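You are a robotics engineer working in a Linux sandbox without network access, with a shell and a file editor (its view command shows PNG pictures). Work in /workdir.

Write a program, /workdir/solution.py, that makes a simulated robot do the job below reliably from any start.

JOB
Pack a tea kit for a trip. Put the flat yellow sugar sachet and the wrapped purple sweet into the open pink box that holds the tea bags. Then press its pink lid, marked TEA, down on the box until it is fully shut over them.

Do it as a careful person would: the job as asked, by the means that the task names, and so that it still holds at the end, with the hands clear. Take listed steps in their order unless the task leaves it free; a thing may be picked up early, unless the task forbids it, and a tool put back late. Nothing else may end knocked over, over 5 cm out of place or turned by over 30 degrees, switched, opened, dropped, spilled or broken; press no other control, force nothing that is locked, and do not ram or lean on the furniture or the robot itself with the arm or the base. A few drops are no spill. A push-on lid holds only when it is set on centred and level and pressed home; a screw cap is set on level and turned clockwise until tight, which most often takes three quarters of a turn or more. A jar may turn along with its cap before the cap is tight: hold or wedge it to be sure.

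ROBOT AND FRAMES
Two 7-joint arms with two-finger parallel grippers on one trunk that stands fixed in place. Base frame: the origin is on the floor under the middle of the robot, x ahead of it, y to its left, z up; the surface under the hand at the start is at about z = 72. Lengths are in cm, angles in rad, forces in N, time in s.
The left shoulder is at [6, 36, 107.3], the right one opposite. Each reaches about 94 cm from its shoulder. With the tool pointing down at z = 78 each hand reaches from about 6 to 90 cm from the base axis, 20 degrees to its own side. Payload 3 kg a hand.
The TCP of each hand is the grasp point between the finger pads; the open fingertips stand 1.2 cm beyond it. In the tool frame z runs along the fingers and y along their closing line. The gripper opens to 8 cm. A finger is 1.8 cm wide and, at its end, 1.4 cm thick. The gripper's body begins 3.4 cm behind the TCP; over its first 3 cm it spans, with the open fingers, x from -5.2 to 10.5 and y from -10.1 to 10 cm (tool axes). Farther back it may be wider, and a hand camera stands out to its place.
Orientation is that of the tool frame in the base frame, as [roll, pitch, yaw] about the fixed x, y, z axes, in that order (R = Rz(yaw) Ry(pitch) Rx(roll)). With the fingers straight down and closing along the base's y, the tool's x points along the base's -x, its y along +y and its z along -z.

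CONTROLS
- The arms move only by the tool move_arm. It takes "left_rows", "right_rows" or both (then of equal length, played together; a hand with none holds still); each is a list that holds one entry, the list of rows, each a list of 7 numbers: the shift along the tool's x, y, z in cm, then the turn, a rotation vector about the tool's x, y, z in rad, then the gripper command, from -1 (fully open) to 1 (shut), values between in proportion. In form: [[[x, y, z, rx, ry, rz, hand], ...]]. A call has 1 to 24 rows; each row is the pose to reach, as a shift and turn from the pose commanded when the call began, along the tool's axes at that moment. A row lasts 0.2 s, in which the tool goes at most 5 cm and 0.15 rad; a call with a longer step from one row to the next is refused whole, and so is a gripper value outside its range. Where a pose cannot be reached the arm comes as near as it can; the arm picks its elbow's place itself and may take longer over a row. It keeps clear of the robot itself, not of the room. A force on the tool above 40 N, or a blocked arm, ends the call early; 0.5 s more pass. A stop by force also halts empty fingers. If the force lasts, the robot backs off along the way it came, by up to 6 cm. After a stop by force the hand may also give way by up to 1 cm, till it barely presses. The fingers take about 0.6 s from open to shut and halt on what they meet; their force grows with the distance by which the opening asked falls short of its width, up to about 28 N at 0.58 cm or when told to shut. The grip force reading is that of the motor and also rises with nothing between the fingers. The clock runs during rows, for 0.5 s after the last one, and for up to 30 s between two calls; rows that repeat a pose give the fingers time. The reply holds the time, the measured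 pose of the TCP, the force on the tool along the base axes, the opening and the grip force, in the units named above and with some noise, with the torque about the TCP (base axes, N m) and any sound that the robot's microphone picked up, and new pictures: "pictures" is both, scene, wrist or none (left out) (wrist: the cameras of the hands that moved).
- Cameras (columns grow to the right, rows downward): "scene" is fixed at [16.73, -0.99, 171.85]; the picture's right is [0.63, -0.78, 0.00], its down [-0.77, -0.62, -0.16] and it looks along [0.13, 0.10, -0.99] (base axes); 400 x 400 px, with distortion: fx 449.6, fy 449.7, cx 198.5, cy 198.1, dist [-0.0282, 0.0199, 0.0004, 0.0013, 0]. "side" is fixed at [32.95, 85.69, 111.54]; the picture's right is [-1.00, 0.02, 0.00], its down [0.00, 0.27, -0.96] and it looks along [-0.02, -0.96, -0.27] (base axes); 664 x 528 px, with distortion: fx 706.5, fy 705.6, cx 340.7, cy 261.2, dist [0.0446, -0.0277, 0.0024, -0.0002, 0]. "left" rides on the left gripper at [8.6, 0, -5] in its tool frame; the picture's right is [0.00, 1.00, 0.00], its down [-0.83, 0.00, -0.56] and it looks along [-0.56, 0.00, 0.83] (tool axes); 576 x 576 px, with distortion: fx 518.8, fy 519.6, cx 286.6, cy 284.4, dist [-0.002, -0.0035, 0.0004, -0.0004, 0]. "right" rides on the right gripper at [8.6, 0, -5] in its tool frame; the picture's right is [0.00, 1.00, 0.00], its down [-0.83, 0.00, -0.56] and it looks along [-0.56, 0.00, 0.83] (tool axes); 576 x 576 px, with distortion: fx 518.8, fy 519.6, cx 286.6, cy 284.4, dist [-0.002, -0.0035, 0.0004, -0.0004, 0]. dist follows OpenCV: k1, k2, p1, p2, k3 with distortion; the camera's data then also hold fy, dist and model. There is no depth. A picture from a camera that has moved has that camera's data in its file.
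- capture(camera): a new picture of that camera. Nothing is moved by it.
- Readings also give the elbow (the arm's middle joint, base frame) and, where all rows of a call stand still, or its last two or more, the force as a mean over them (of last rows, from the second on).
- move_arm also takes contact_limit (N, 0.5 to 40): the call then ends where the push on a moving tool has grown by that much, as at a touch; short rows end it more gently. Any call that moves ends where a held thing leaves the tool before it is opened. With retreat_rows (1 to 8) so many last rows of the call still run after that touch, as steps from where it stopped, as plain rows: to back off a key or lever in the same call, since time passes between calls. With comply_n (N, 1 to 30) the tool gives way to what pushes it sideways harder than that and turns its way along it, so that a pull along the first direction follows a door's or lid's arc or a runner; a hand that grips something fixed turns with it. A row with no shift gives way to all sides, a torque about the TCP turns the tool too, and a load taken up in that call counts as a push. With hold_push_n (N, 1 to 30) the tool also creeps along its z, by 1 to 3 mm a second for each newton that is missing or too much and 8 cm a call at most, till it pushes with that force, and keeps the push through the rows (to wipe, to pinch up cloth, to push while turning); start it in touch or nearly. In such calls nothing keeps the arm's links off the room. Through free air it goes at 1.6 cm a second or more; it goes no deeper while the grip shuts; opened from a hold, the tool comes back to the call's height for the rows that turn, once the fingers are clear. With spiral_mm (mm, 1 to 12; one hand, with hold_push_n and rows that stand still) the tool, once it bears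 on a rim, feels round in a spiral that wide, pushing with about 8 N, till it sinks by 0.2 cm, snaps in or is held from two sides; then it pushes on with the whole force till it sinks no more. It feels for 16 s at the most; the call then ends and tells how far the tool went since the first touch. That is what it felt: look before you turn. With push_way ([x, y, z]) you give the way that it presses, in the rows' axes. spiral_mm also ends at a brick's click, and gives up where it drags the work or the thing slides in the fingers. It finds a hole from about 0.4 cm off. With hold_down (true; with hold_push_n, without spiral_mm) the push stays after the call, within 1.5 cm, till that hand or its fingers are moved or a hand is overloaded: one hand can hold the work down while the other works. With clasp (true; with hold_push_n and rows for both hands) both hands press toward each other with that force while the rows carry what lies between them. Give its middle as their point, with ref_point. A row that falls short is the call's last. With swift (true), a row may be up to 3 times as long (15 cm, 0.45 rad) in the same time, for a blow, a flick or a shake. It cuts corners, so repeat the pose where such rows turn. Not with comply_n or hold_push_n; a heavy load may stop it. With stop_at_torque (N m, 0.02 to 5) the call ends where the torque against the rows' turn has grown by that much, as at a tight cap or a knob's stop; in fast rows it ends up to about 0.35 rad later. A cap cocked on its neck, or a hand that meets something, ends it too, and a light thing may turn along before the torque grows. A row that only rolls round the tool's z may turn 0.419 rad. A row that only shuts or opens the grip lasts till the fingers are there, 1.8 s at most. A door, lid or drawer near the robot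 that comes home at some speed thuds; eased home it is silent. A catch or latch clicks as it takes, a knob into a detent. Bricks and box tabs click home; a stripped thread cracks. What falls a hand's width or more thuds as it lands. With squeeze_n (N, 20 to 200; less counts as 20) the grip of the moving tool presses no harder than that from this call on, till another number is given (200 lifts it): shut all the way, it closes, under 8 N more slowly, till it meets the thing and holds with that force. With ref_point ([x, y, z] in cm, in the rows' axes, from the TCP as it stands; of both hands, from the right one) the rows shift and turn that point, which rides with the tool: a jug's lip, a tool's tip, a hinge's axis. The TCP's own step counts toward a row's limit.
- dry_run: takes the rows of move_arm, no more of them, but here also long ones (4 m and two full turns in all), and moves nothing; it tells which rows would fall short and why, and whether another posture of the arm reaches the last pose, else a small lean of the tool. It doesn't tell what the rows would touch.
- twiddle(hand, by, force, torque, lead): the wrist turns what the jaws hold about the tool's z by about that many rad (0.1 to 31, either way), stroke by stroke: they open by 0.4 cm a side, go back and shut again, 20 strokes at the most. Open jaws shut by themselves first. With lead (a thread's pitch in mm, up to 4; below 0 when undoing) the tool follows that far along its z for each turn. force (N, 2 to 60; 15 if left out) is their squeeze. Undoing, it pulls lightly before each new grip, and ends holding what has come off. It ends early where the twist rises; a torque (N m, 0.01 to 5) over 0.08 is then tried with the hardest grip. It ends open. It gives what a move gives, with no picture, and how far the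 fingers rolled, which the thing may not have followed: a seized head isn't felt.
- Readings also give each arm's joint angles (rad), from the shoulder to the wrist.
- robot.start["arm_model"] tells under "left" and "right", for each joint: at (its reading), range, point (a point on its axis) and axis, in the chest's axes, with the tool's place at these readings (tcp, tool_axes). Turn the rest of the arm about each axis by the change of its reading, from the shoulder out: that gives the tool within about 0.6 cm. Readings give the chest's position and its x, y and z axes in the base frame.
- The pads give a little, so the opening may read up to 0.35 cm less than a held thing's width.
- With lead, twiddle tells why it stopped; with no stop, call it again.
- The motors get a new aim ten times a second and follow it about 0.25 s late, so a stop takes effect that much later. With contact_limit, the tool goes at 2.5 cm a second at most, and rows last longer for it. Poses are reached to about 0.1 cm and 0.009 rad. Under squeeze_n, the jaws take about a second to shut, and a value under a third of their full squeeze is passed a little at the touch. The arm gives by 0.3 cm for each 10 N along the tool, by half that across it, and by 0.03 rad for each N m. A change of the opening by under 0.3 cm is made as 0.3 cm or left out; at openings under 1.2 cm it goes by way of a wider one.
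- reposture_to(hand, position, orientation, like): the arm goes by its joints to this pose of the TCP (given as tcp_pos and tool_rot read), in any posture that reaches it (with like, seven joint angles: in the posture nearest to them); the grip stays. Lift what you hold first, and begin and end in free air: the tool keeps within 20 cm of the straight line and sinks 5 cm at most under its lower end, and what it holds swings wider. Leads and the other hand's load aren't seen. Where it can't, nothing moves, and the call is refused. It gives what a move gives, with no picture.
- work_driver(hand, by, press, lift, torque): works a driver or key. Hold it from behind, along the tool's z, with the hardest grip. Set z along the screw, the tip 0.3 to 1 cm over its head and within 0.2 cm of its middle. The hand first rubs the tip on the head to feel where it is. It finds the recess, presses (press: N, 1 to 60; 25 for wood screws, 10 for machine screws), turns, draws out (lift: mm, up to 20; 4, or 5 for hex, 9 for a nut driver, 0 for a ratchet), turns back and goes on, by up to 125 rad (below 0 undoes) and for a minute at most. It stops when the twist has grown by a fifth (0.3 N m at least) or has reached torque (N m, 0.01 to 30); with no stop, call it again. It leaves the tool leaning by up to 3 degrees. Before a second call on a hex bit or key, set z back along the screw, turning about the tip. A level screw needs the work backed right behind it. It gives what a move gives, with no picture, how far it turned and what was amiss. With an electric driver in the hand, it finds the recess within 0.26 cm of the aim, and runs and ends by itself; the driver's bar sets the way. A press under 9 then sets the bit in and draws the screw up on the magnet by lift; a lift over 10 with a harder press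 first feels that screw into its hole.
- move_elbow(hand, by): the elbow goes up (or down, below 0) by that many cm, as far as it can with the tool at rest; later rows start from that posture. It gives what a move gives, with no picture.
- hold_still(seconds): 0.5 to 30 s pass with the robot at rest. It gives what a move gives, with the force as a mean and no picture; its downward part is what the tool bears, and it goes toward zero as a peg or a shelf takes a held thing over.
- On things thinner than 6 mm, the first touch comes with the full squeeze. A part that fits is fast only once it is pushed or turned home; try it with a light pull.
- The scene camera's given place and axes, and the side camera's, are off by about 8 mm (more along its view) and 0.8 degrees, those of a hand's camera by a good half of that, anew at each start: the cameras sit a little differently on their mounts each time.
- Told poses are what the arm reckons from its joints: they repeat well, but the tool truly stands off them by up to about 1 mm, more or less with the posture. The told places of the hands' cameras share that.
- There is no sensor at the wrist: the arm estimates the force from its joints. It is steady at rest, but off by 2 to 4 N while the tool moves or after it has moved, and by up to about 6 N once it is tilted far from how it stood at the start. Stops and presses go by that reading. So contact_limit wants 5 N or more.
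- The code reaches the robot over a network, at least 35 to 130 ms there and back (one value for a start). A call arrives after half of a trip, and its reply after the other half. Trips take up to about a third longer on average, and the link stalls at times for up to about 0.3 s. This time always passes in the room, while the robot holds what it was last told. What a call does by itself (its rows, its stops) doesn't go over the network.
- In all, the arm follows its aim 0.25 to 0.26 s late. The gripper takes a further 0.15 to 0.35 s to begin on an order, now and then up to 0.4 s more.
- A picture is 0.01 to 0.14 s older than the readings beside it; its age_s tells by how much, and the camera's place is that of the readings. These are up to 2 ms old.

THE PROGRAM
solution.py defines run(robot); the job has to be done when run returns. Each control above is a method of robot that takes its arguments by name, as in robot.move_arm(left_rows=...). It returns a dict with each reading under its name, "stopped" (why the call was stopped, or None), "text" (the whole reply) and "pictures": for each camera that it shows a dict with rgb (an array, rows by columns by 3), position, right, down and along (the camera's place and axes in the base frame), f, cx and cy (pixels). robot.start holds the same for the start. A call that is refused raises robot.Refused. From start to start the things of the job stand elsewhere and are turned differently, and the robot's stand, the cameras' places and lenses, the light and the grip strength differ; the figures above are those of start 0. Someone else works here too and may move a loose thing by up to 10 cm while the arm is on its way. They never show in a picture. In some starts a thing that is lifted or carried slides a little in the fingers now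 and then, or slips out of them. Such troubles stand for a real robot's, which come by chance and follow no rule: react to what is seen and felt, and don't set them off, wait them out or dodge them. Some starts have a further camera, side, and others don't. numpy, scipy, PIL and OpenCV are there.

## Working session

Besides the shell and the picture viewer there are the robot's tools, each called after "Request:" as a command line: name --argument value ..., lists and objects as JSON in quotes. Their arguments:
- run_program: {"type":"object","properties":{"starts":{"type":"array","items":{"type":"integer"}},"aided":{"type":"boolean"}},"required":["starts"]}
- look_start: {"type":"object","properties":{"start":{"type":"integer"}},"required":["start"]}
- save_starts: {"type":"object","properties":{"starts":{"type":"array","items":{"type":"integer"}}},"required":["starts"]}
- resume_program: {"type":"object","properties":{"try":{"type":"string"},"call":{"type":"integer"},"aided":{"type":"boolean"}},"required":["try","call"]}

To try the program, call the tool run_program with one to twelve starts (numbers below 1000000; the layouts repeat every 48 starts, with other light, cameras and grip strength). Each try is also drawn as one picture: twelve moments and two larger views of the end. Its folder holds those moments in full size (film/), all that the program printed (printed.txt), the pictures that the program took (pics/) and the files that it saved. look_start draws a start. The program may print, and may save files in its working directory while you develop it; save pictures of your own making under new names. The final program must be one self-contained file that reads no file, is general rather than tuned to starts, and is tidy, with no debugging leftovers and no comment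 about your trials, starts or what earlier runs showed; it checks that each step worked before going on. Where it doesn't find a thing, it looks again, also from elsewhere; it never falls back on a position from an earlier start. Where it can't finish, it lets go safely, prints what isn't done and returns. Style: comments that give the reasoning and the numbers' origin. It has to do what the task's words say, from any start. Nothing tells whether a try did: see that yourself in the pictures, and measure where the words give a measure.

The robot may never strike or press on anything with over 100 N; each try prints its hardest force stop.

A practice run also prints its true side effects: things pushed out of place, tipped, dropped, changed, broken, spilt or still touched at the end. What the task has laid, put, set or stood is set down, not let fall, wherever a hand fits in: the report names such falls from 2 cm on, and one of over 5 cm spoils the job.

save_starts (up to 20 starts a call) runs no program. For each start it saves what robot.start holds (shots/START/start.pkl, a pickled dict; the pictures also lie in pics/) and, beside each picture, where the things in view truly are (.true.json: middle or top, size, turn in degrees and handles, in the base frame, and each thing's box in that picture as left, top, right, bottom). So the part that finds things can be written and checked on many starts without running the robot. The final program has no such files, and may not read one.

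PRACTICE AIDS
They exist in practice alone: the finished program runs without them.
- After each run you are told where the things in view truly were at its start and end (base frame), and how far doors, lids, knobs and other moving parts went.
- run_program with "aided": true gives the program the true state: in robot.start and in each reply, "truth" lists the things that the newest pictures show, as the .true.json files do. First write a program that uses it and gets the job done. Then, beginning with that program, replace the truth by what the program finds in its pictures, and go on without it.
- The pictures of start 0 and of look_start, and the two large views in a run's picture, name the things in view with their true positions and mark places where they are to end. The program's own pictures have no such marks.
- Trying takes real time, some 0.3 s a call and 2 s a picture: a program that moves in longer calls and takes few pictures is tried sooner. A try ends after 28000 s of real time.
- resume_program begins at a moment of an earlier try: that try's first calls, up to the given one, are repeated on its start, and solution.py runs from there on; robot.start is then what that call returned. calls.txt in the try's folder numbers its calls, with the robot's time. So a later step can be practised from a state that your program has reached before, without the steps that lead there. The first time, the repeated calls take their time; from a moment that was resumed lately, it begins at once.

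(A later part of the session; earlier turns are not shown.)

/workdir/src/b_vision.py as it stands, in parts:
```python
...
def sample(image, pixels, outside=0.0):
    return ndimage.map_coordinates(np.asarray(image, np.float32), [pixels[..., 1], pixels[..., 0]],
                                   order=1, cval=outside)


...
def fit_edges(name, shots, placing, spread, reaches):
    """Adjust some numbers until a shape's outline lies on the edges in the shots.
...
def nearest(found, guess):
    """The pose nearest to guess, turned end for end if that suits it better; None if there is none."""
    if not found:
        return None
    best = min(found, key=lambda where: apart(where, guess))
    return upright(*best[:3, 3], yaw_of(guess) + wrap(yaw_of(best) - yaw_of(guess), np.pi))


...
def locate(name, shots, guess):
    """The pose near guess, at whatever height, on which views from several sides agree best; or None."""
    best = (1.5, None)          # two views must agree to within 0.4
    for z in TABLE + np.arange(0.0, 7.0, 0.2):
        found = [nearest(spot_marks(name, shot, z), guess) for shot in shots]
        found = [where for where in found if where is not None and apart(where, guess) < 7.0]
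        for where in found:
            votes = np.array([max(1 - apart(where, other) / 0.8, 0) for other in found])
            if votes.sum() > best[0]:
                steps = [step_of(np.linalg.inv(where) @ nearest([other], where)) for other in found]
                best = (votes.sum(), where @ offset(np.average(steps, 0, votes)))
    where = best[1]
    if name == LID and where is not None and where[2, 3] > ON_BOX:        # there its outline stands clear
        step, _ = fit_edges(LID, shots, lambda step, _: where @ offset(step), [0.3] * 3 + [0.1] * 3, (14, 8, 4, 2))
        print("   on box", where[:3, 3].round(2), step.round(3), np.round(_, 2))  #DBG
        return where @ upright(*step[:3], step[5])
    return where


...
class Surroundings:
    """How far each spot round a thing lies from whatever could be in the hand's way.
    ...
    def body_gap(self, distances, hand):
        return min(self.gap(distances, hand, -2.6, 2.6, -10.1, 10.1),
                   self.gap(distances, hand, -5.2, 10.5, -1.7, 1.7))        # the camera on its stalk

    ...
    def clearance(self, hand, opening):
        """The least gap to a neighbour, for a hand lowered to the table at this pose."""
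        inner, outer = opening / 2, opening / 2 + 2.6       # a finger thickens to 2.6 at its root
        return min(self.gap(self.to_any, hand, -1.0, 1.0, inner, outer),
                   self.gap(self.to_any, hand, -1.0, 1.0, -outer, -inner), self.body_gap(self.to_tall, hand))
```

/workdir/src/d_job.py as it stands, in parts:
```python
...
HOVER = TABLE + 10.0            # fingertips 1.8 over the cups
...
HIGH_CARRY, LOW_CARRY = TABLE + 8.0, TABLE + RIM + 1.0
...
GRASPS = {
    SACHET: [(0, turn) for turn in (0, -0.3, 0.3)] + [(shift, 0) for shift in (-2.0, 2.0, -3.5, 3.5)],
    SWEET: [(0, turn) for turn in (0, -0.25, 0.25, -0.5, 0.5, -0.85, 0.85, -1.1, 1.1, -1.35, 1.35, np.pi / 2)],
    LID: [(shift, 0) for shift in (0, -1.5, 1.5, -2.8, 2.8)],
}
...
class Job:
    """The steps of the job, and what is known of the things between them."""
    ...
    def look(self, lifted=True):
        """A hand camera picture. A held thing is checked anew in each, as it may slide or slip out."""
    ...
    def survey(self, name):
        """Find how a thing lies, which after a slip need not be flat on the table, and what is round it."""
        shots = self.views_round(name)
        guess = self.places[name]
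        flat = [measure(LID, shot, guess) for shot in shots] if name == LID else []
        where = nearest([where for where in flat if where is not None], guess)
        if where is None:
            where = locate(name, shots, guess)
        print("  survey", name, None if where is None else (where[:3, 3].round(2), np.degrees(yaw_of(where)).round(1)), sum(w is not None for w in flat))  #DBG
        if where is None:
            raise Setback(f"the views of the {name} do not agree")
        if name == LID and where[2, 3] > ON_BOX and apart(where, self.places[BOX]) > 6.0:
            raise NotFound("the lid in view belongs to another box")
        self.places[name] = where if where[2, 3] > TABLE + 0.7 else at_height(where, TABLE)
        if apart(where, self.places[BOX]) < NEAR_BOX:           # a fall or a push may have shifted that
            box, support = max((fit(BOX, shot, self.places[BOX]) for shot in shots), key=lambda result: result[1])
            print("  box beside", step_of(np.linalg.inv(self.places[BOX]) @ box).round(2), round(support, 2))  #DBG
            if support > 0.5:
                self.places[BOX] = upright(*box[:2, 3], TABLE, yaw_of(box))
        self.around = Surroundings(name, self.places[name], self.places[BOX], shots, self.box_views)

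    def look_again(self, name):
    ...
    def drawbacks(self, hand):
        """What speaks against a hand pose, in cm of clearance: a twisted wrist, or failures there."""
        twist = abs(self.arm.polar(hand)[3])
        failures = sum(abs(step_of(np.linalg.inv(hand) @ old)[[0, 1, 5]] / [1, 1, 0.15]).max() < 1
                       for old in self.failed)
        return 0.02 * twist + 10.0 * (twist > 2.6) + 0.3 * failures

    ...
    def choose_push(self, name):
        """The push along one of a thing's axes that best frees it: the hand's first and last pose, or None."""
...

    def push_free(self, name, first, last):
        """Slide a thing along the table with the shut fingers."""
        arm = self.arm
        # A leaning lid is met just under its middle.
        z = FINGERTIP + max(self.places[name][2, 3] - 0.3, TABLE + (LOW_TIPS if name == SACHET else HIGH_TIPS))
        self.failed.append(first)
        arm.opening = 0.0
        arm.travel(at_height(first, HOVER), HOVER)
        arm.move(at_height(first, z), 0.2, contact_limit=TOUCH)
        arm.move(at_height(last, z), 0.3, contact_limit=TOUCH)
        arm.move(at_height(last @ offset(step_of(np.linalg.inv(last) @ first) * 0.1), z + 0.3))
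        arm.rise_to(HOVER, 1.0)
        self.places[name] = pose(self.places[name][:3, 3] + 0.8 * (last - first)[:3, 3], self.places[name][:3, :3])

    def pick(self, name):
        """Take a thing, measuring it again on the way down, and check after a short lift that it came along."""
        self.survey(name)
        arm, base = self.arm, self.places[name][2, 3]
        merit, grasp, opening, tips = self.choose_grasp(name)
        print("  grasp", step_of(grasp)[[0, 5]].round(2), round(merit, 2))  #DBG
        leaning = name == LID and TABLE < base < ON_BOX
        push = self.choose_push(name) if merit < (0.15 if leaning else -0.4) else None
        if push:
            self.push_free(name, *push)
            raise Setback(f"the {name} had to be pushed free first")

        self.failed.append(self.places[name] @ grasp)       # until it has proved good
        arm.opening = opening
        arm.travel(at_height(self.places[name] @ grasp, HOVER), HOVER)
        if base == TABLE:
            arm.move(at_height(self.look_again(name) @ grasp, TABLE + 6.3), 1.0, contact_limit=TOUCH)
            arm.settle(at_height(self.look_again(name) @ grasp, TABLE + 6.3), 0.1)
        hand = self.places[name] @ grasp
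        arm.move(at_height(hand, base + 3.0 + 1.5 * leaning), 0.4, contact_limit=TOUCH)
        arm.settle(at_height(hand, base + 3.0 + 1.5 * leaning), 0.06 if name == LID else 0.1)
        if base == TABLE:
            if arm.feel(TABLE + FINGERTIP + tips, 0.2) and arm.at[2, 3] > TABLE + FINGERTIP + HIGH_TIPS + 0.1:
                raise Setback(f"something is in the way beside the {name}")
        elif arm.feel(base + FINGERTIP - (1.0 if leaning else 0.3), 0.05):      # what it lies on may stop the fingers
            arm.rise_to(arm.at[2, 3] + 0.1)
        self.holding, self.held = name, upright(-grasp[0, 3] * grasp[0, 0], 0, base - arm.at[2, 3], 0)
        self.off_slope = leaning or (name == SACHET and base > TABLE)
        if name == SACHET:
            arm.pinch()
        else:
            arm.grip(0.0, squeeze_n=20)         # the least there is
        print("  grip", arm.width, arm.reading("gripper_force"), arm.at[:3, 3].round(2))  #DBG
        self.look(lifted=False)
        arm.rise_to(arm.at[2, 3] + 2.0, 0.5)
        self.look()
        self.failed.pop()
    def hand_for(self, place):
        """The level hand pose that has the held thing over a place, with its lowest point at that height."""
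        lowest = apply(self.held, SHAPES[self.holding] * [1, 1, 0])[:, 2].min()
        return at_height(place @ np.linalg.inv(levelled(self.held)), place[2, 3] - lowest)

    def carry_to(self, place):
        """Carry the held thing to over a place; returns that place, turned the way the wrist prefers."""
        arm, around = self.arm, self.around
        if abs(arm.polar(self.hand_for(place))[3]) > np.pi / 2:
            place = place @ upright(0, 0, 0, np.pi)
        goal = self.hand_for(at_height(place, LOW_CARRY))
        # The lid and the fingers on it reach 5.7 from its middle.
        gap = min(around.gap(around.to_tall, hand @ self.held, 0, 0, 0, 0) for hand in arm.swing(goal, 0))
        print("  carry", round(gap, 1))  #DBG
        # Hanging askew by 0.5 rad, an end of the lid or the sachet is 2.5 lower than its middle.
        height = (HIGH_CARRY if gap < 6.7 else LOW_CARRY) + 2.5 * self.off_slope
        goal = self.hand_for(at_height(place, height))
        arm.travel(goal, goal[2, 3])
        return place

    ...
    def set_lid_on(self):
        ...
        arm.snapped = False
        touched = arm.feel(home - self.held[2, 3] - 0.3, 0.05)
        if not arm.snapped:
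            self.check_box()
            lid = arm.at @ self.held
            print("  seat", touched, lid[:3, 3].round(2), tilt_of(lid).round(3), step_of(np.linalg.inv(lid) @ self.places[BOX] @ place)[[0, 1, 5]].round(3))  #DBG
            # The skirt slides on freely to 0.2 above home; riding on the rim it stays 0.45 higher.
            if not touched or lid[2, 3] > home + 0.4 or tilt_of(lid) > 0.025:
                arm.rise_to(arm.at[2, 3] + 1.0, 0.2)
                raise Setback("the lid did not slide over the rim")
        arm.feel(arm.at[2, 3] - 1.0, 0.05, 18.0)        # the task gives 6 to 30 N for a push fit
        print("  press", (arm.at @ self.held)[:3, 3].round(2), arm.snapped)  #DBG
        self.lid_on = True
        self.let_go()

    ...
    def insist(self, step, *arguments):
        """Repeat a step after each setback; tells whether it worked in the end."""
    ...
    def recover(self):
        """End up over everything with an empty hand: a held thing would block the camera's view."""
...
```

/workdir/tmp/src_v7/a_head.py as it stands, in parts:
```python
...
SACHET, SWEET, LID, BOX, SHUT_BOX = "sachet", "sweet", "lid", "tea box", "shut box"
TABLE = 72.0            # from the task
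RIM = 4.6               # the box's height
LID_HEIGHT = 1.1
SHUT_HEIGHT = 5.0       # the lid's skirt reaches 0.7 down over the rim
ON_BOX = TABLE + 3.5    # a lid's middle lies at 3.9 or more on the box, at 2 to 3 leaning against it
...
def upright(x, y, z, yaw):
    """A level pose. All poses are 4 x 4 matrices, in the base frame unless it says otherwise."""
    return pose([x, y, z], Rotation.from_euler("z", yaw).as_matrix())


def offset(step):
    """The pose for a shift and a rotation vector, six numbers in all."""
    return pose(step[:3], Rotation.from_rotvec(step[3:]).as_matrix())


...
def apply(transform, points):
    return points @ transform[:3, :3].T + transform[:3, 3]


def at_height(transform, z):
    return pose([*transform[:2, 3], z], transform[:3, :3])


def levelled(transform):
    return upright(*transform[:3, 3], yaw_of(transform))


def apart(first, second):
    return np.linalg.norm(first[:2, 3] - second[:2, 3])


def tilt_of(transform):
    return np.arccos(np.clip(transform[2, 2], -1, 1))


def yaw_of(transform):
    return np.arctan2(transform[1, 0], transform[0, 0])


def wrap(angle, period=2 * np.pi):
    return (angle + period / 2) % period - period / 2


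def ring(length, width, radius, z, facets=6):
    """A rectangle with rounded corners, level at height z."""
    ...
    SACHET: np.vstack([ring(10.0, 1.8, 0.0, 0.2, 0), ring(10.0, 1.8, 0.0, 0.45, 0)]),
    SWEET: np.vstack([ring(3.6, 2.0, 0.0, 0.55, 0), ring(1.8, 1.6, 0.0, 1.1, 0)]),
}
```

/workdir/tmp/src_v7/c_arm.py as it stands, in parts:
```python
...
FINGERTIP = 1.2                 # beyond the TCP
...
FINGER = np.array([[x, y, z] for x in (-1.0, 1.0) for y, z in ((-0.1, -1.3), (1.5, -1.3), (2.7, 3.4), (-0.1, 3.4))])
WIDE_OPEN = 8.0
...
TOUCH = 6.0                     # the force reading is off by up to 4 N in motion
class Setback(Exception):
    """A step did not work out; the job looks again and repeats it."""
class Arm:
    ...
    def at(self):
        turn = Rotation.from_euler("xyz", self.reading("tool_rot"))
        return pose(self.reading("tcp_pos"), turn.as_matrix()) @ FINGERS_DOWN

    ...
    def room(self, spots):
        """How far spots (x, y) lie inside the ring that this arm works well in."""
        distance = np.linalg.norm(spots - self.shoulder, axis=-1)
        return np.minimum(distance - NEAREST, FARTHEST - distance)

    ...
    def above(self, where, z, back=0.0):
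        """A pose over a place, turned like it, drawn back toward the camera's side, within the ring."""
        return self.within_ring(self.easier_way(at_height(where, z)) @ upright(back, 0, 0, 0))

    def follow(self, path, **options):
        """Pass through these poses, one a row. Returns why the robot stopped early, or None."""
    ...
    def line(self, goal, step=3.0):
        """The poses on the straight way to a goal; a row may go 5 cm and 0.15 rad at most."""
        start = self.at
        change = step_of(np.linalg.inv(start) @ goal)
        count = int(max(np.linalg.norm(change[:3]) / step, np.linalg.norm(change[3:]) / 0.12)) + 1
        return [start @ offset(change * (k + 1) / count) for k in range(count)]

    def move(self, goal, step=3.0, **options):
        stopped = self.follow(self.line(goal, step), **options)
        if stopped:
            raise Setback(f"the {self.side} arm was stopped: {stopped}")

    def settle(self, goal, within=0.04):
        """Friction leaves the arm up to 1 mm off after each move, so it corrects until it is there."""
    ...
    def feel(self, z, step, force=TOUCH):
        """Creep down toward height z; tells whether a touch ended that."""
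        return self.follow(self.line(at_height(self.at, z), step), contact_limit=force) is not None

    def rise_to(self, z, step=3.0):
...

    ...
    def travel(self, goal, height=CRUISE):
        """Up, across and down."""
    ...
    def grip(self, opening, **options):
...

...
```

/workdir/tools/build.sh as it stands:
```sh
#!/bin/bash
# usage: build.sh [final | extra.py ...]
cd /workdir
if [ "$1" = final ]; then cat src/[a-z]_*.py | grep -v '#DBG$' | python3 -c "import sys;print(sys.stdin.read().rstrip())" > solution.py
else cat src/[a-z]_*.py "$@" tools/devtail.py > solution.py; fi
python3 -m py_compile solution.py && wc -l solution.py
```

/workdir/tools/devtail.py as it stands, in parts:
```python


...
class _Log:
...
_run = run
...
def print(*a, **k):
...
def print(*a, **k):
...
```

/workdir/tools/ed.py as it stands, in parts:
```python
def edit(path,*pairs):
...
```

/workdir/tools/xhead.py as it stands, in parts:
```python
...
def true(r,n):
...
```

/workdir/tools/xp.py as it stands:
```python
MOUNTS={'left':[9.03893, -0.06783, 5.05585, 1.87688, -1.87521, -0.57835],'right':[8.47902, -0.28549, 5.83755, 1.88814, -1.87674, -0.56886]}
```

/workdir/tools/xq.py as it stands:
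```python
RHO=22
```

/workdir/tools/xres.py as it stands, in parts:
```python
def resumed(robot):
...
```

View /workdir/tmp/a.png

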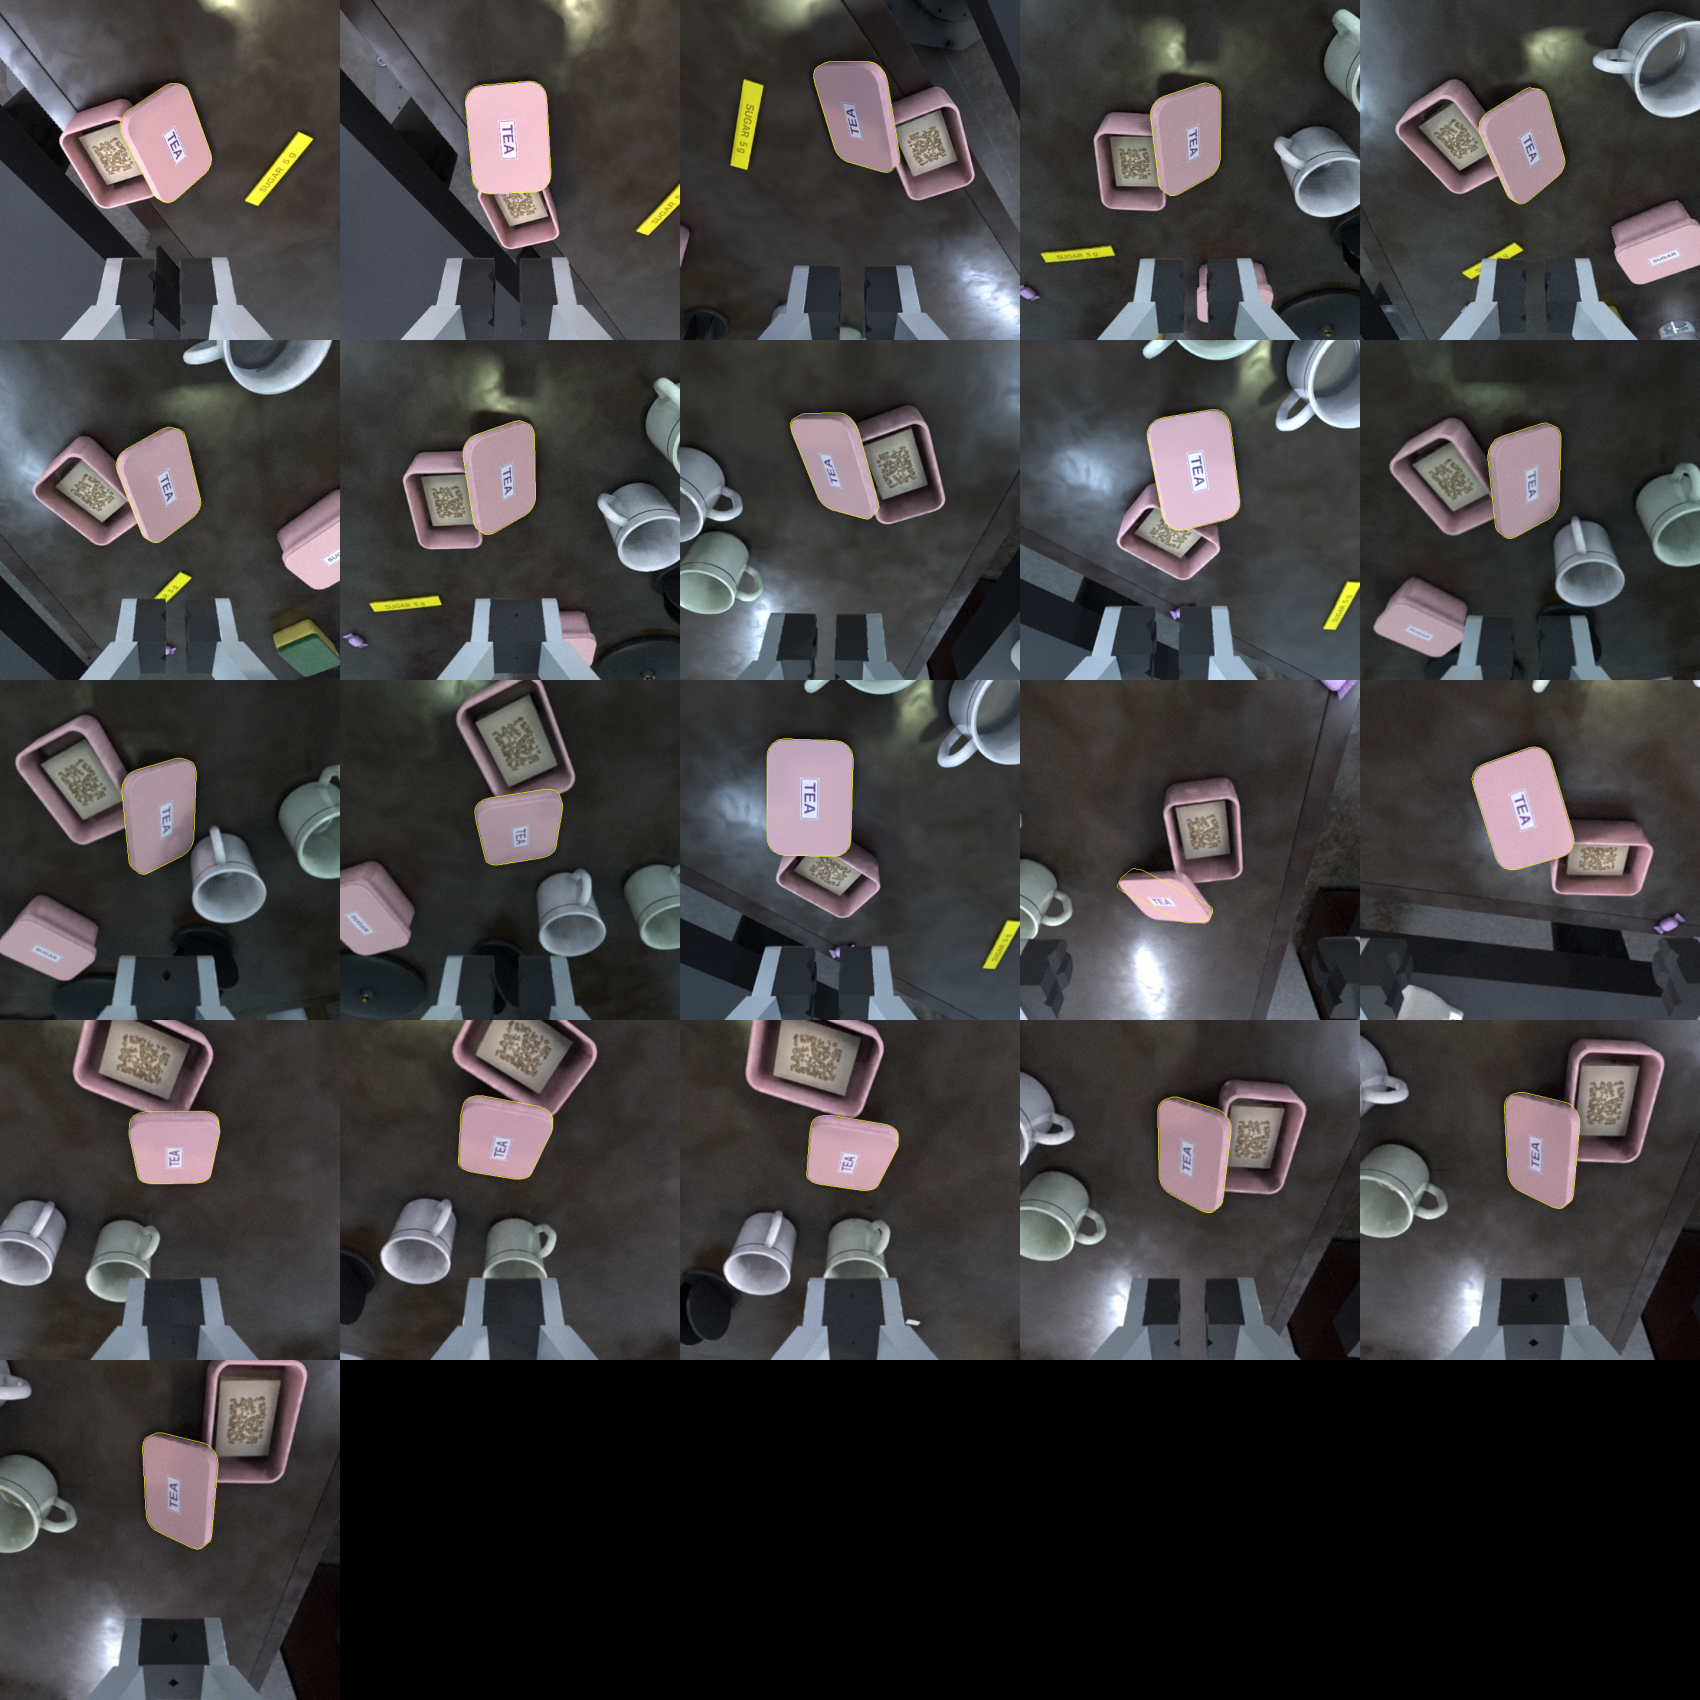

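```bash
cd /workdir; mkdir -p tmp/src_v3 && cp src/*.py tmp/src_v3/; cat > tmp/ed1.py <<'EOF'
import sys; sys.path.insert(0,'tools')
from ed import edit
edit('src/b_vision.py',
('''    where = best[1]
    if name == LID and where is not None and where[2, 3] > ON_BOX:        # there its outline stands clear
        step, _ = fit_edges(LID, shots, lambda step, _: where @ offset(step), [0.3] * 3 + [0.1] * 3, (14, 8, 4, 2))
        print("   on box", where[:3, 3].round(2), step.round(3), np.round(_, 2))  #DBG
        return where @ upright(*step[:3], step[5])
    return where
''','''    return best[1]


def fit_slope(shots, level):
    """The whole pose of a lid that lies on or against the box, from the level pose that its label gives."""
    fits = []
    # With one edge on the table and the other on the rim, it slopes by 0.66 across or 0.47 along.
    for slope in ((0, 0), (0.66, 0), (-0.66, 0), (0, 0.47), (0, -0.47)):
        guess = level @ offset([0, 0, LID_HEIGHT, *slope, 0]) @ upright(0, 0, -LID_HEIGHT, 0)
        step, support = fit_edges(LID, shots, lambda step, _: guess @ offset(step), [0.3] * 3 + [0.15] * 3,
                                  (20, 10, 5, 3, 2))
        fits.append((np.mean(support), guess @ offset(step)))
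    print("   slope", np.round([f[0] for f in fits], 2), np.degrees([tilt_of(f[1]) for f in fits]).round())  #DBG
    return max(fits, key=lambda entry: entry[0])[1]
'''),
('''                   self.gap(self.to_any, hand, -1.0, 1.0, -outer, -inner), self.body_gap(self.to_tall, hand))
''','''                   self.gap(self.to_any, hand, -1.0, 1.0, -outer, -inner), self.body_gap(self.to_tall, hand))

    def rolled_clearance(self, hand, box):
        """The same for the open hand at any roll and height. One finger may dip into the box."""
        finger = np.linspace(FINGER[:, None], FINGER[None], 7).reshape(-1, 3) + [0, WIDE_OPEN / 2, 0]
        body = np.mgrid[-2.6:2.6:6j, -10.1:10.1:21j, 3.4:3.4:1j].reshape(3, -1).T
        points = apply(hand, np.vstack([finger, finger * [1, -1, 1], body]))
        low = points[points[:, 2] < TABLE + SHUT_HEIGHT]
        beside = sample(self.to_any, (low[:, :2] - self.spots[0, 0]) / self.CELL)
        return np.maximum(beside, inside_walls(box, low)).min(
            initial=self.body_gap(self.to_tall, hand @ upright(0, 0, 3.4, 0)))
'''))
edit('src/a_head.py',
('''    SWEET: np.vstack([ring(3.6, 2.0, 0.0, 0.55, 0), ring(1.8, 1.6, 0.0, 1.1, 0)]),
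}
''','''    SWEET: np.vstack([ring(3.6, 2.0, 0.0, 0.55, 0), ring(1.8, 1.6, 0.0, 1.1, 0)]),
}


def inside_walls(box, points):
    """How far points lie within the box's opening, which measures 8.6 by 6.0."""
    return ([4.3, 3.0] - abs(apply(np.linalg.inv(box), points)[:, :2])).min(1)
'''))
edit('src/d_job.py',
('''        """Find how a thing lies, which after a slip need not be flat on the table, and what is round it."""
''','''        """Find what is round a thing. Returns how it lies, which after a slip need not be flat on the table."""
'''),
('''        where = nearest([where for where in flat if where is not None], guess)
''','''        where = nearest([where for where in flat if where is not None and apart(where, guess) < 3.5], guess)
'''),
('''        self.places[name] = where if where[2, 3] > TABLE + 0.7 else at_height(where, TABLE)
''','''        if where[2, 3] < TABLE + 0.7:
            where = at_height(where, TABLE)
        elif name == LID:
            where = fit_slope(shots, where)
        self.places[name] = levelled(where)
'''),
('''        self.around = Surroundings(name, self.places[name], self.places[BOX], shots, self.box_views)
''','''        self.around = Surroundings(name, where, self.places[BOX], shots, self.box_views)
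        return where
'''),
('''    def push_free(self, name, first, last):
        """Slide a thing along the table with the shut fingers."""
        arm = self.arm
''','''    def push_free(self, name):
        """Slide a thing along the table with the shut fingers, if there is room; the step then begins anew."""
        arm, push = self.arm, self.choose_push(name)
        if push is None:
            return
        first, last = push
'''),
('''self.places[name][:3, :3])

    def pick(self, name):
        """Take a thing, measuring it again on the way down, and check after a short lift that it came along."""
        self.survey(name)
        arm, base''','''self.places[name][:3, :3])
        raise Setback(f"the {name} had to be pushed free first")

    def reach_level(self, name):
        """Lower the open fingers round a thing, measuring it again on the way. Returns its pose in the hand."""
        arm, base'''),
('''        leaning = name == LID and TABLE < base < ON_BOX
        push = self.choose_push(name) if merit < (0.15 if leaning else -0.4) else None
        if push:
            self.push_free(name, *push)
            raise Setback(f"the {name} had to be pushed free first")

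''','''        if merit < -0.4:
            self.push_free(name)
'''),
('''        arm.move(at_height(hand, base + 3.0 + 1.5 * leaning), 0.4, contact_limit=TOUCH)
        arm.settle(at_height(hand, base + 3.0 + 1.5 * leaning), 0.06 if name == LID else 0.1)
''','''        arm.move(at_height(hand, base + 3.0), 0.4, contact_limit=TOUCH)
        arm.settle(at_height(hand, base + 3.0), 0.06 if name == LID else 0.1)
'''),
('''        elif arm.feel(base + FINGERTIP - (1.0 if leaning else 0.3), 0.05):      # what it lies on may stop the fingers
            arm.rise_to(arm.at[2, 3] + 0.1)
        self.holding, self.held = name, upright(-grasp[0, 3] * grasp[0, 0], 0, base - arm.at[2, 3], 0)
        self.off_slope = leaning or (name == SACHET and base > TABLE)
''','''        elif arm.feel(base + FINGERTIP - 0.3, 0.05):        # what it lies on may stop the fingers
            arm.rise_to(arm.at[2, 3] + 0.1)
        return upright(-grasp[0, 3] * grasp[0, 0], 0, base - arm.at[2, 3], 0)

    def reach_rolled(self, lid):
        """The same for a lid that leans against the box: the hand rolls toward its slope."""
        arm, box, options = self.arm, self.places[BOX], []
        for (shift, _), flip in product(GRASPS[LID], (0, np.pi)):
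            middle = lid @ upright(shift, 0, LID_HEIGHT / 2, flip)
            across = middle[:3, 1]
            # Rolled by more, the lower finger would meet the table before it is beside the skirt.
            roll = np.clip(np.arcsin(across[2]), -0.38, 0.38)
            hand = upright(*middle[:3, 3], np.arctan2(-across[0], across[1])) @ offset([0, 0, 0, roll, 0, 0])
            hand = hand @ upright(0, 0, FINGERTIP - 0.85, 0)
            gap = self.around.rolled_clearance(hand, box)
            options.append((min(gap, 0.4) - 0.05 * abs(shift) - self.drawbacks(hand), hand))
        merit, hand = max(options, key=lambda option: option[0])
        # With its skirt hooked over the wall, a pushed lid would drag the box along.
        skirt = apply(lid, ring(7.0, 7.44, 0.0, 0.0, 0))
        hooked = ((inside_walls(box, skirt) > 0) & (skirt[:, 2] < TABLE + RIM - 0.1)).any()
        print("  rolled", np.round([o[0] for o in options], 2), hooked, apply(np.linalg.inv(box), skirt).round(1).tolist())  #DBG
        if merit < 0.1 and not hooked:
            self.push_free(LID)
        self.failed.append(hand)
        arm.opening = WIDE_OPEN
        before = hand @ upright(0, 0, 3.5, 0)
        arm.travel(at_height(levelled(before), HOVER), HOVER)
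        arm.move(at_height(before, HOVER))
        arm.move(before, 0.4, contact_limit=TOUCH)
        arm.settle(before, 0.08)
        self.contents = None            # a finger may stir them
        arm.follow(arm.line(hand, 0.15), contact_limit=TOUCH)
        short = (np.linalg.inv(hand) @ arm.at)[2, 3]
        print("  short", (np.linalg.inv(hand) @ arm.at)[:3, 3].round(2), arm.reply["stopped"] is not None)  #DBG
        if short > 0.35:                # the table stops the lower finger by up to 0.2
            arm.move(before, 0.4)
            raise Setback("something is in the way beside the lid")
        return np.linalg.inv(arm.at) @ lid

    def pick(self, name):
        """Take a thing, and check after a short lift that it came along."""
        where = self.survey(name)
        arm, leaning = self.arm, name == LID and TABLE < where[2, 3] < ON_BOX
        self.held = self.reach_rolled(where) if leaning else self.reach_level(name)
        self.holding = name
        self.off_slope = name == SACHET and where[2, 3] > TABLE
'''),
('''        # Hanging askew by 0.5 rad, an end of the lid or the sachet is 2.5 lower than its middle.
''','''        # Hanging askew by 0.5 rad, an end of the sachet is 2.5 lower than its middle.
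'''),
)
EOF
python3 tmp/ed1.py; sed -n '/def reach_level/,/def hand_for/p' src/d_job.py; grep -n "off_slope\|contents" src/d_job.py
```

```text
    def reach_level(self, name):
        """Lower the open fingers round a thing, measuring it again on the way. Returns its pose in the hand."""
        arm, base = self.arm, self.places[name][2, 3]
        merit, grasp, opening, tips = self.choose_grasp(name)
        print("  grasp", step_of(grasp)[[0, 5]].round(2), round(merit, 2))  #DBG
        if merit < -0.4:
            self.push_free(name)
        self.failed.append(self.places[name] @ grasp)       # until it has proved good
        arm.opening = opening
        arm.travel(at_height(self.places[name] @ grasp, HOVER), HOVER)
        if base == TABLE:
            arm.move(at_height(self.look_again(name) @ grasp, TABLE + 6.3), 1.0, contact_limit=TOUCH)
            arm.settle(at_height(self.look_again(name) @ grasp, TABLE + 6.3), 0.1)
        hand = self.places[name] @ grasp
        arm.move(at_height(hand, base + 3.0), 0.4, contact_limit=TOUCH)
        arm.settle(at_height(hand, base + 3.0), 0.06 if name == LID else 0.1)
        if base == TABLE:
            if arm.feel(TABLE + FINGERTIP + tips, 0.2) and arm.at[2, 3] > TABLE + FINGERTIP + HIGH_TIPS + 0.1:
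                raise Setback(f"something is in the way beside the {name}")
        elif arm.feel(base + FINGERTIP - 0.3, 0.05):        # what it lies on may stop the fingers
            arm.rise_to(arm.at[2, 3] + 0.1)
        return upright(-grasp[0, 3] * grasp[0, 0], 0, base - arm.at[2, 3], 0)

    def reach_rolled(self, lid):
        """The same for a lid that leans against the box: the hand rolls toward its slope."""
        arm, box, options = self.arm, self.places[BOX], []
        for (shift, _), flip in product(GRASPS[LID], (0, np.pi)):
            middle = lid @ upright(shift, 0, LID_HEIGHT / 2, flip)
            across = middle[:3, 1]
            # Rolled by more, the lower finger would meet the table before it is beside the skirt.
            roll = np.clip(np.arcsin(across[2]), -0.38, 0.38)
            hand = upright(*middle[:3, 3], np.arctan2(-across[0], across[1])) @ offset([0, 0, 0, roll, 0, 0])
            hand = hand @ upright(0, 0, FINGERTIP - 0.85, 0)
            gap = self.around.rolled_clearance(hand, box)
            options.append((min(gap, 0.4) - 0.05 * abs(shift) - self.drawbacks(hand), hand))
        merit, hand = max(options, key=lambda option: option[0])
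        # With its skirt hooked over the wall, a pushed lid would drag the box along.
        skirt = apply(lid, ring(7.0, 7.44, 0.0, 0.0, 0))
        hooked = ((inside_walls(box, skirt) > 0) & (skirt[:, 2] < TABLE + RIM - 0.1)).any()
        print("  rolled", np.round([o[0] for o in options], 2), hooked, apply(np.linalg.inv(box), skirt).round(1).tolist())  #DBG
        if merit < 0.1 and not hooked:
            self.push_free(LID)
        self.failed.append(hand)
        arm.opening = WIDE_OPEN
        before = hand @ upright(0, 0, 3.5, 0)
        arm.travel(at_height(levelled(before), HOVER), HOVER)
        arm.move(at_height(before, HOVER))
        arm.move(before, 0.4, contact_limit=TOUCH)
        arm.settle(before, 0.08)
        self.contents = None            # a finger may stir them
        arm.follow(arm.line(hand, 0.15), contact_limit=TOUCH)
        short = (np.linalg.inv(hand) @ arm.at)[2, 3]
        print("  short", (np.linalg.inv(hand) @ arm.at)[:3, 3].round(2), arm.reply["stopped"] is not None)  #DBG
        if short > 0.35:                # the table stops the lower finger by up to 0.2
            arm.move(before, 0.4)
            raise Setback("something is in the way beside the lid")
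        return np.linalg.inv(arm.at) @ lid

    def pick(self, name):
        """Take a thing, and check after a short lift that it came along."""
        where = self.survey(name)
        arm, leaning = self.arm, name == LID and TABLE < where[2, 3] < ON_BOX
        self.held = self.reach_rolled(where) if leaning else self.reach_level(name)
        self.holding = name
        self.off_slope = name == SACHET and where[2, 3] > TABLE
        if name == SACHET:
            arm.pinch()
        else:
            arm.grip(0.0, squeeze_n=20)         # the least there is
        print("  grip", arm.width, arm.reading("gripper_force"), arm.at[:3, 3].round(2))  #DBG
        self.look(lifted=False)
        arm.rise_to(arm.at[2, 3] + 2.0, 0.5)
        self.look()
        self.failed.pop()

    def hand_for(self, place):
53:        self.off_slope = False      # whether it was taken off a slope, and so may hang askew
56:        self.contents = set()       # what has been seen in the box; None if that may have changed
240:            self.contents = None            # so that it is looked for and into again
245:        """Whether a thing lies in the box. It looks from four sides if the contents may have changed."""
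246:        if self.contents is None:
248:            self.contents = {thing for thing in IN_BOX if lies_inside(thing, self.box_views, self.places[BOX])}
249:        return name in self.contents
363:        self.contents = None            # a finger may stir them
378:        self.off_slope = name == SACHET and where[2, 3] > TABLE
404:        height = (HIGH_CARRY if gap < 6.7 else LOW_CARRY) + 2.5 * self.off_slope
415:            self.contents = None
449:        askew = self.off_slope or by_its_ends or tilt_of(self.held) > 0.1
580:        missing = [f"the {name} is not known to be packed; " for name in IN_BOX if name not in (job.contents or ())]
```

```bash
cd /workdir; cat > tmp/ed2.py <<'EOF'
import sys; sys.path.insert(0,'tools')
from ed import edit
edit('src/d_job.py',
('''        self.contents = None            # a finger may stir them
''',''),
('''                arm.rise_to(arm.at[2, 3] + 1.0, 0.2)
''','''                arm.rise_to(arm.at[2, 3] + 1.0, 0.2)
                self.contents = None        # one of them may be in its way
'''))
EOF
python3 tmp/ed2.py
cat > tools/x13.py <<'EOF'

def run(robot):
    job=resumed(robot); job.arm=job.arms[0]
    job.places[BOX]=upright(60.5,-3.4,72,np.radians(-10)); job.places[LID]=upright(60,2,72,0)
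    job.first_seen={BOX:[60.5,-3.4],SACHET:[55,-15],SWEET:[54.2,-27.3],LID:[54,24]}; job.contents={SACHET,SWEET}
    print(job.insist(job.shut)); job.insist(job.use,None)
EOF
tools/build.sh tools/xp.py tools/xhead.py tools/xres.py tools/x13.py
```

```text
1403 solution.py
```

Request:
resume_program --try "048_start5005" --call 145 --aided true

```text
start 5005: the program ran to its end; ended at 392 s after 70 calls; force stops 0; side effects: none; picture: runs/054_start5005/film.png
truly, at the start (base frame, cm): yellow sugar sachet middle [55.0, -15.0, 72.3]; pink tea box top [60.5, -3.4, 72.3], turned -10.0 degrees; wrapped sweet middle [54.2, -27.3, 72.5], turned 98.0 degrees; pink tea box middle [60.5, -3.4, 74.3], turned -10.0 degrees; gold-banded cup middle [69.2, 22.8, 75.5], turned 165.0 degrees; gold-banded cup middle [71.6, 12.6, 75.5], turned 175.0 degrees; pink tea box lid middle [54.0, 24.0, 72.5], turned -90.0 degrees; small paper scrap middle [85.4, 37.7, 72.1], its own corners [[84.9, 38.8, 72.1], [84.9, 36.6, 72.1], [85.9, 36.6, 72.1], [85.9, 38.8, 72.0]], 100% lying open; tea bag middle [60.5, -3.4, 74.4]; tea bag middle [60.5, -3.4, 73.6]; black napkin holder middle [87.5, 6.5, 75.7], turned -140.0 degrees; tea bag middle [60.5, -3.4, 72.8]; sponge middle [72.0, -33.0, 73.6]; pink sugar box lid middle [76.5, -10.0, 76.5], turned 28.0 degrees; water bottle middle [85.0, -36.0, 82.6], turned -90.0 degrees; pink sugar box middle [76.5, -10.0, 74.3], turned 28.0 degrees
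truly, at the end (base frame, cm): yellow sugar sachet middle [60.6, -3.6, 75.1]; pink tea box top [60.6, -3.5, 72.3], turned -10.0 degrees; wrapped sweet middle [62.1, -4.9, 75.3], turned 51.0 degrees; pink tea box middle [60.6, -3.5, 74.3], turned -10.0 degrees
truly, parts that move: kettle base contact slides from 0 (shut) to 4 (open) mm: -0 at the start, -0 to -0 on the way, -0 at the end
S: the lid has to be laid down and taken anew.
True
```

```bash
cd /workdir; cat runs/054*/dbg.txt | cut -c1-220
```

```text
  look lid left [60.  2.] (array([60.93,  2.57, 75.  ]), -12.8)
  survey lid (array([61.51,  2.6 , 74.  ]), -10.0) 0
   slope [0.96 0.27 0.96 0.96 0.96] [36. 14. 36. 36. 36.]
  box beside [-0.02 -0.02  0.    0.   -0.    0.01] 0.72
  rolled [ 0.36  0.38  0.29  0.3   0.21  0.23  0.22  0.24 -0.46 -0.44] True [[3.5, 8.5, 0.1], [-3.5, 8.5, 0.1], [-3.5, 2.5, 4.4], [3.5, 2.5, 4.4]]
  short [0.02 0.03 0.09] False
  grip 7.33 15.7 [61.48  2.47 75.05]
   held lid [-0.087  0.1   -0.99  -0.005 -0.388  3.113] 0.32 0.76 7.33
   held lid [-0.085  0.105 -0.998 -0.009 -0.381  3.116] 0.79 0.81 7.33
Setback: the lid has to be laid down and taken anew.
   held lid [-0.085  0.106 -0.999 -0.009 -0.38   3.116] 0.78 0.81 7.33
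  aside [55.   7.6] 0.45
  carry 11.3
   held lid [-0.082  0.105 -1.004 -0.012 -0.379  3.119] 0.91 0.94 7.33
  look lid left [55.06  7.59] (array([55.01,  7.87, 72.  ]), 170.5)
  survey lid (array([55.01,  7.87, 72.  ]), 170.5) 4
  options (0.0, 0.38, 0.18) (3.14, 0.36, 0.18) (0.0, 0.3, 0.18) (0.0, 0.3, 0.18) (3.14, 0.29, 0.18)
  grasp [0. 0.] 0.38
  again lid [-0.006  0.017 -0.001]
  again lid [-0.007  0.007 -0.001]
  grip 7.36 16.3 [55.    7.79 73.43]
   held lid [-0.    -0.017 -1.386  0.002 -0.006  0.003] 0.37 0.95 7.36
   held lid [ 0.002 -0.016 -1.386  0.001 -0.005  0.003] 0.93 0.94 7.36
  carry 10.0
   held lid [ 0.    -0.016 -1.811  0.002  0.003  0.002] 0.1 0.63 7.34
   box [ 0.004  0.044  0.027 -0.     0.    -0.001] 1.0
   held lid [-0.001 -0.016 -1.811  0.002  0.004  0.002] 0.63 0.63 7.34
   box [-0.013 -0.014  0.012  0.     0.     0.001] 1.0
   held lid [-0.    -0.016 -1.811  0.002  0.003  0.002] 0.63 0.63 7.34
   box [ 0.01   0.007  0.011 -0.     0.    -0.002] 1.0
  aim [-0.057  0.016  0.031 -0.003 -0.005  0.001]
   held lid [ 0.001 -0.016 -1.81   0.002  0.004  0.002] 0.63 0.64 7.34
   box [ 0.013 -0.022  0.026 -0.     0.     0.003] 1.0
  seat True [60.56 -3.44 76.08] 0.004 [ 0.057 -0.036  0.003]
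  press [60.62 -3.49 75.89] True
  shut 0.98 [ 0.14 -0.08  0.02  0.   -0.   -0.  ]
True
```

```bash
cd /workdir; cat > tools/x14.py <<'EOF'

def run(robot):
    job=Job(robot); job.insist(job.find,BOX); job.insist(job.pack,SACHET); job.insist(job.pack,SWEET)
    rng=np.random.default_rng(int(abs(robot.start['left_tcp_pos'][0]*100))+SEED)
    for k in range(COUNT):
        n0=len(robot.log)
        if not job.insist(job.fetch,LID): print('FAILED'); break
        print(k,'held after',len(robot.log)-n0,'box',np.round(job.places[BOX][:2,3],1),round(np.degrees(yaw_of(job.places[BOX]))))
        a=job.arm; box=job.places[BOX]
        r=rng.uniform(*RADII); 
        while True:
            t=rng.uniform(-np.pi,np.pi); xy=box[:2,3]+r*np.array([np.cos(t),np.sin(t)])
            if np.cos(t)>-0.3 and a.room(xy)>0: break
        yaw=yaw_of(box)+(rng.normal(0,0.03+0.04*r))
        try:
            job.carry_to(upright(*xy,TABLE,yaw)); a.move(job.hand_for(at_height(levelled(a.at@job.held),LOW_CARRY)))
            w=a.opening; z=a.at[2,3]
            a.grip(min(a.width+1,8)); a.grip(w)
        except Setback as e: print('slip')
        job.recover(); a.travel(a.above(upright(*xy,72,yaw),95)); a.look(); T,x=true(a.reply,LID); rel=np.linalg.inv(box)@T
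        print('DROP',k,'tilt',x['tilt'],x['foot_top_z'],'rel',rel[:2,3].round(1),round(np.degrees(wrap(yaw_of(rel),np.pi))),'call',len(robot.log))
        if x['tilt']>80: break
    else: print('shut',job.insist(job.shut))
    job.insist(job.use,None)
EOF
printf "SEED=1\nCOUNT=5\nRADII=(3.3,6.5)\n" > tools/xq.py; tools/build.sh tools/xq.py tools/xhead.py tools/x14.py
```

```text
1411 solution.py
```

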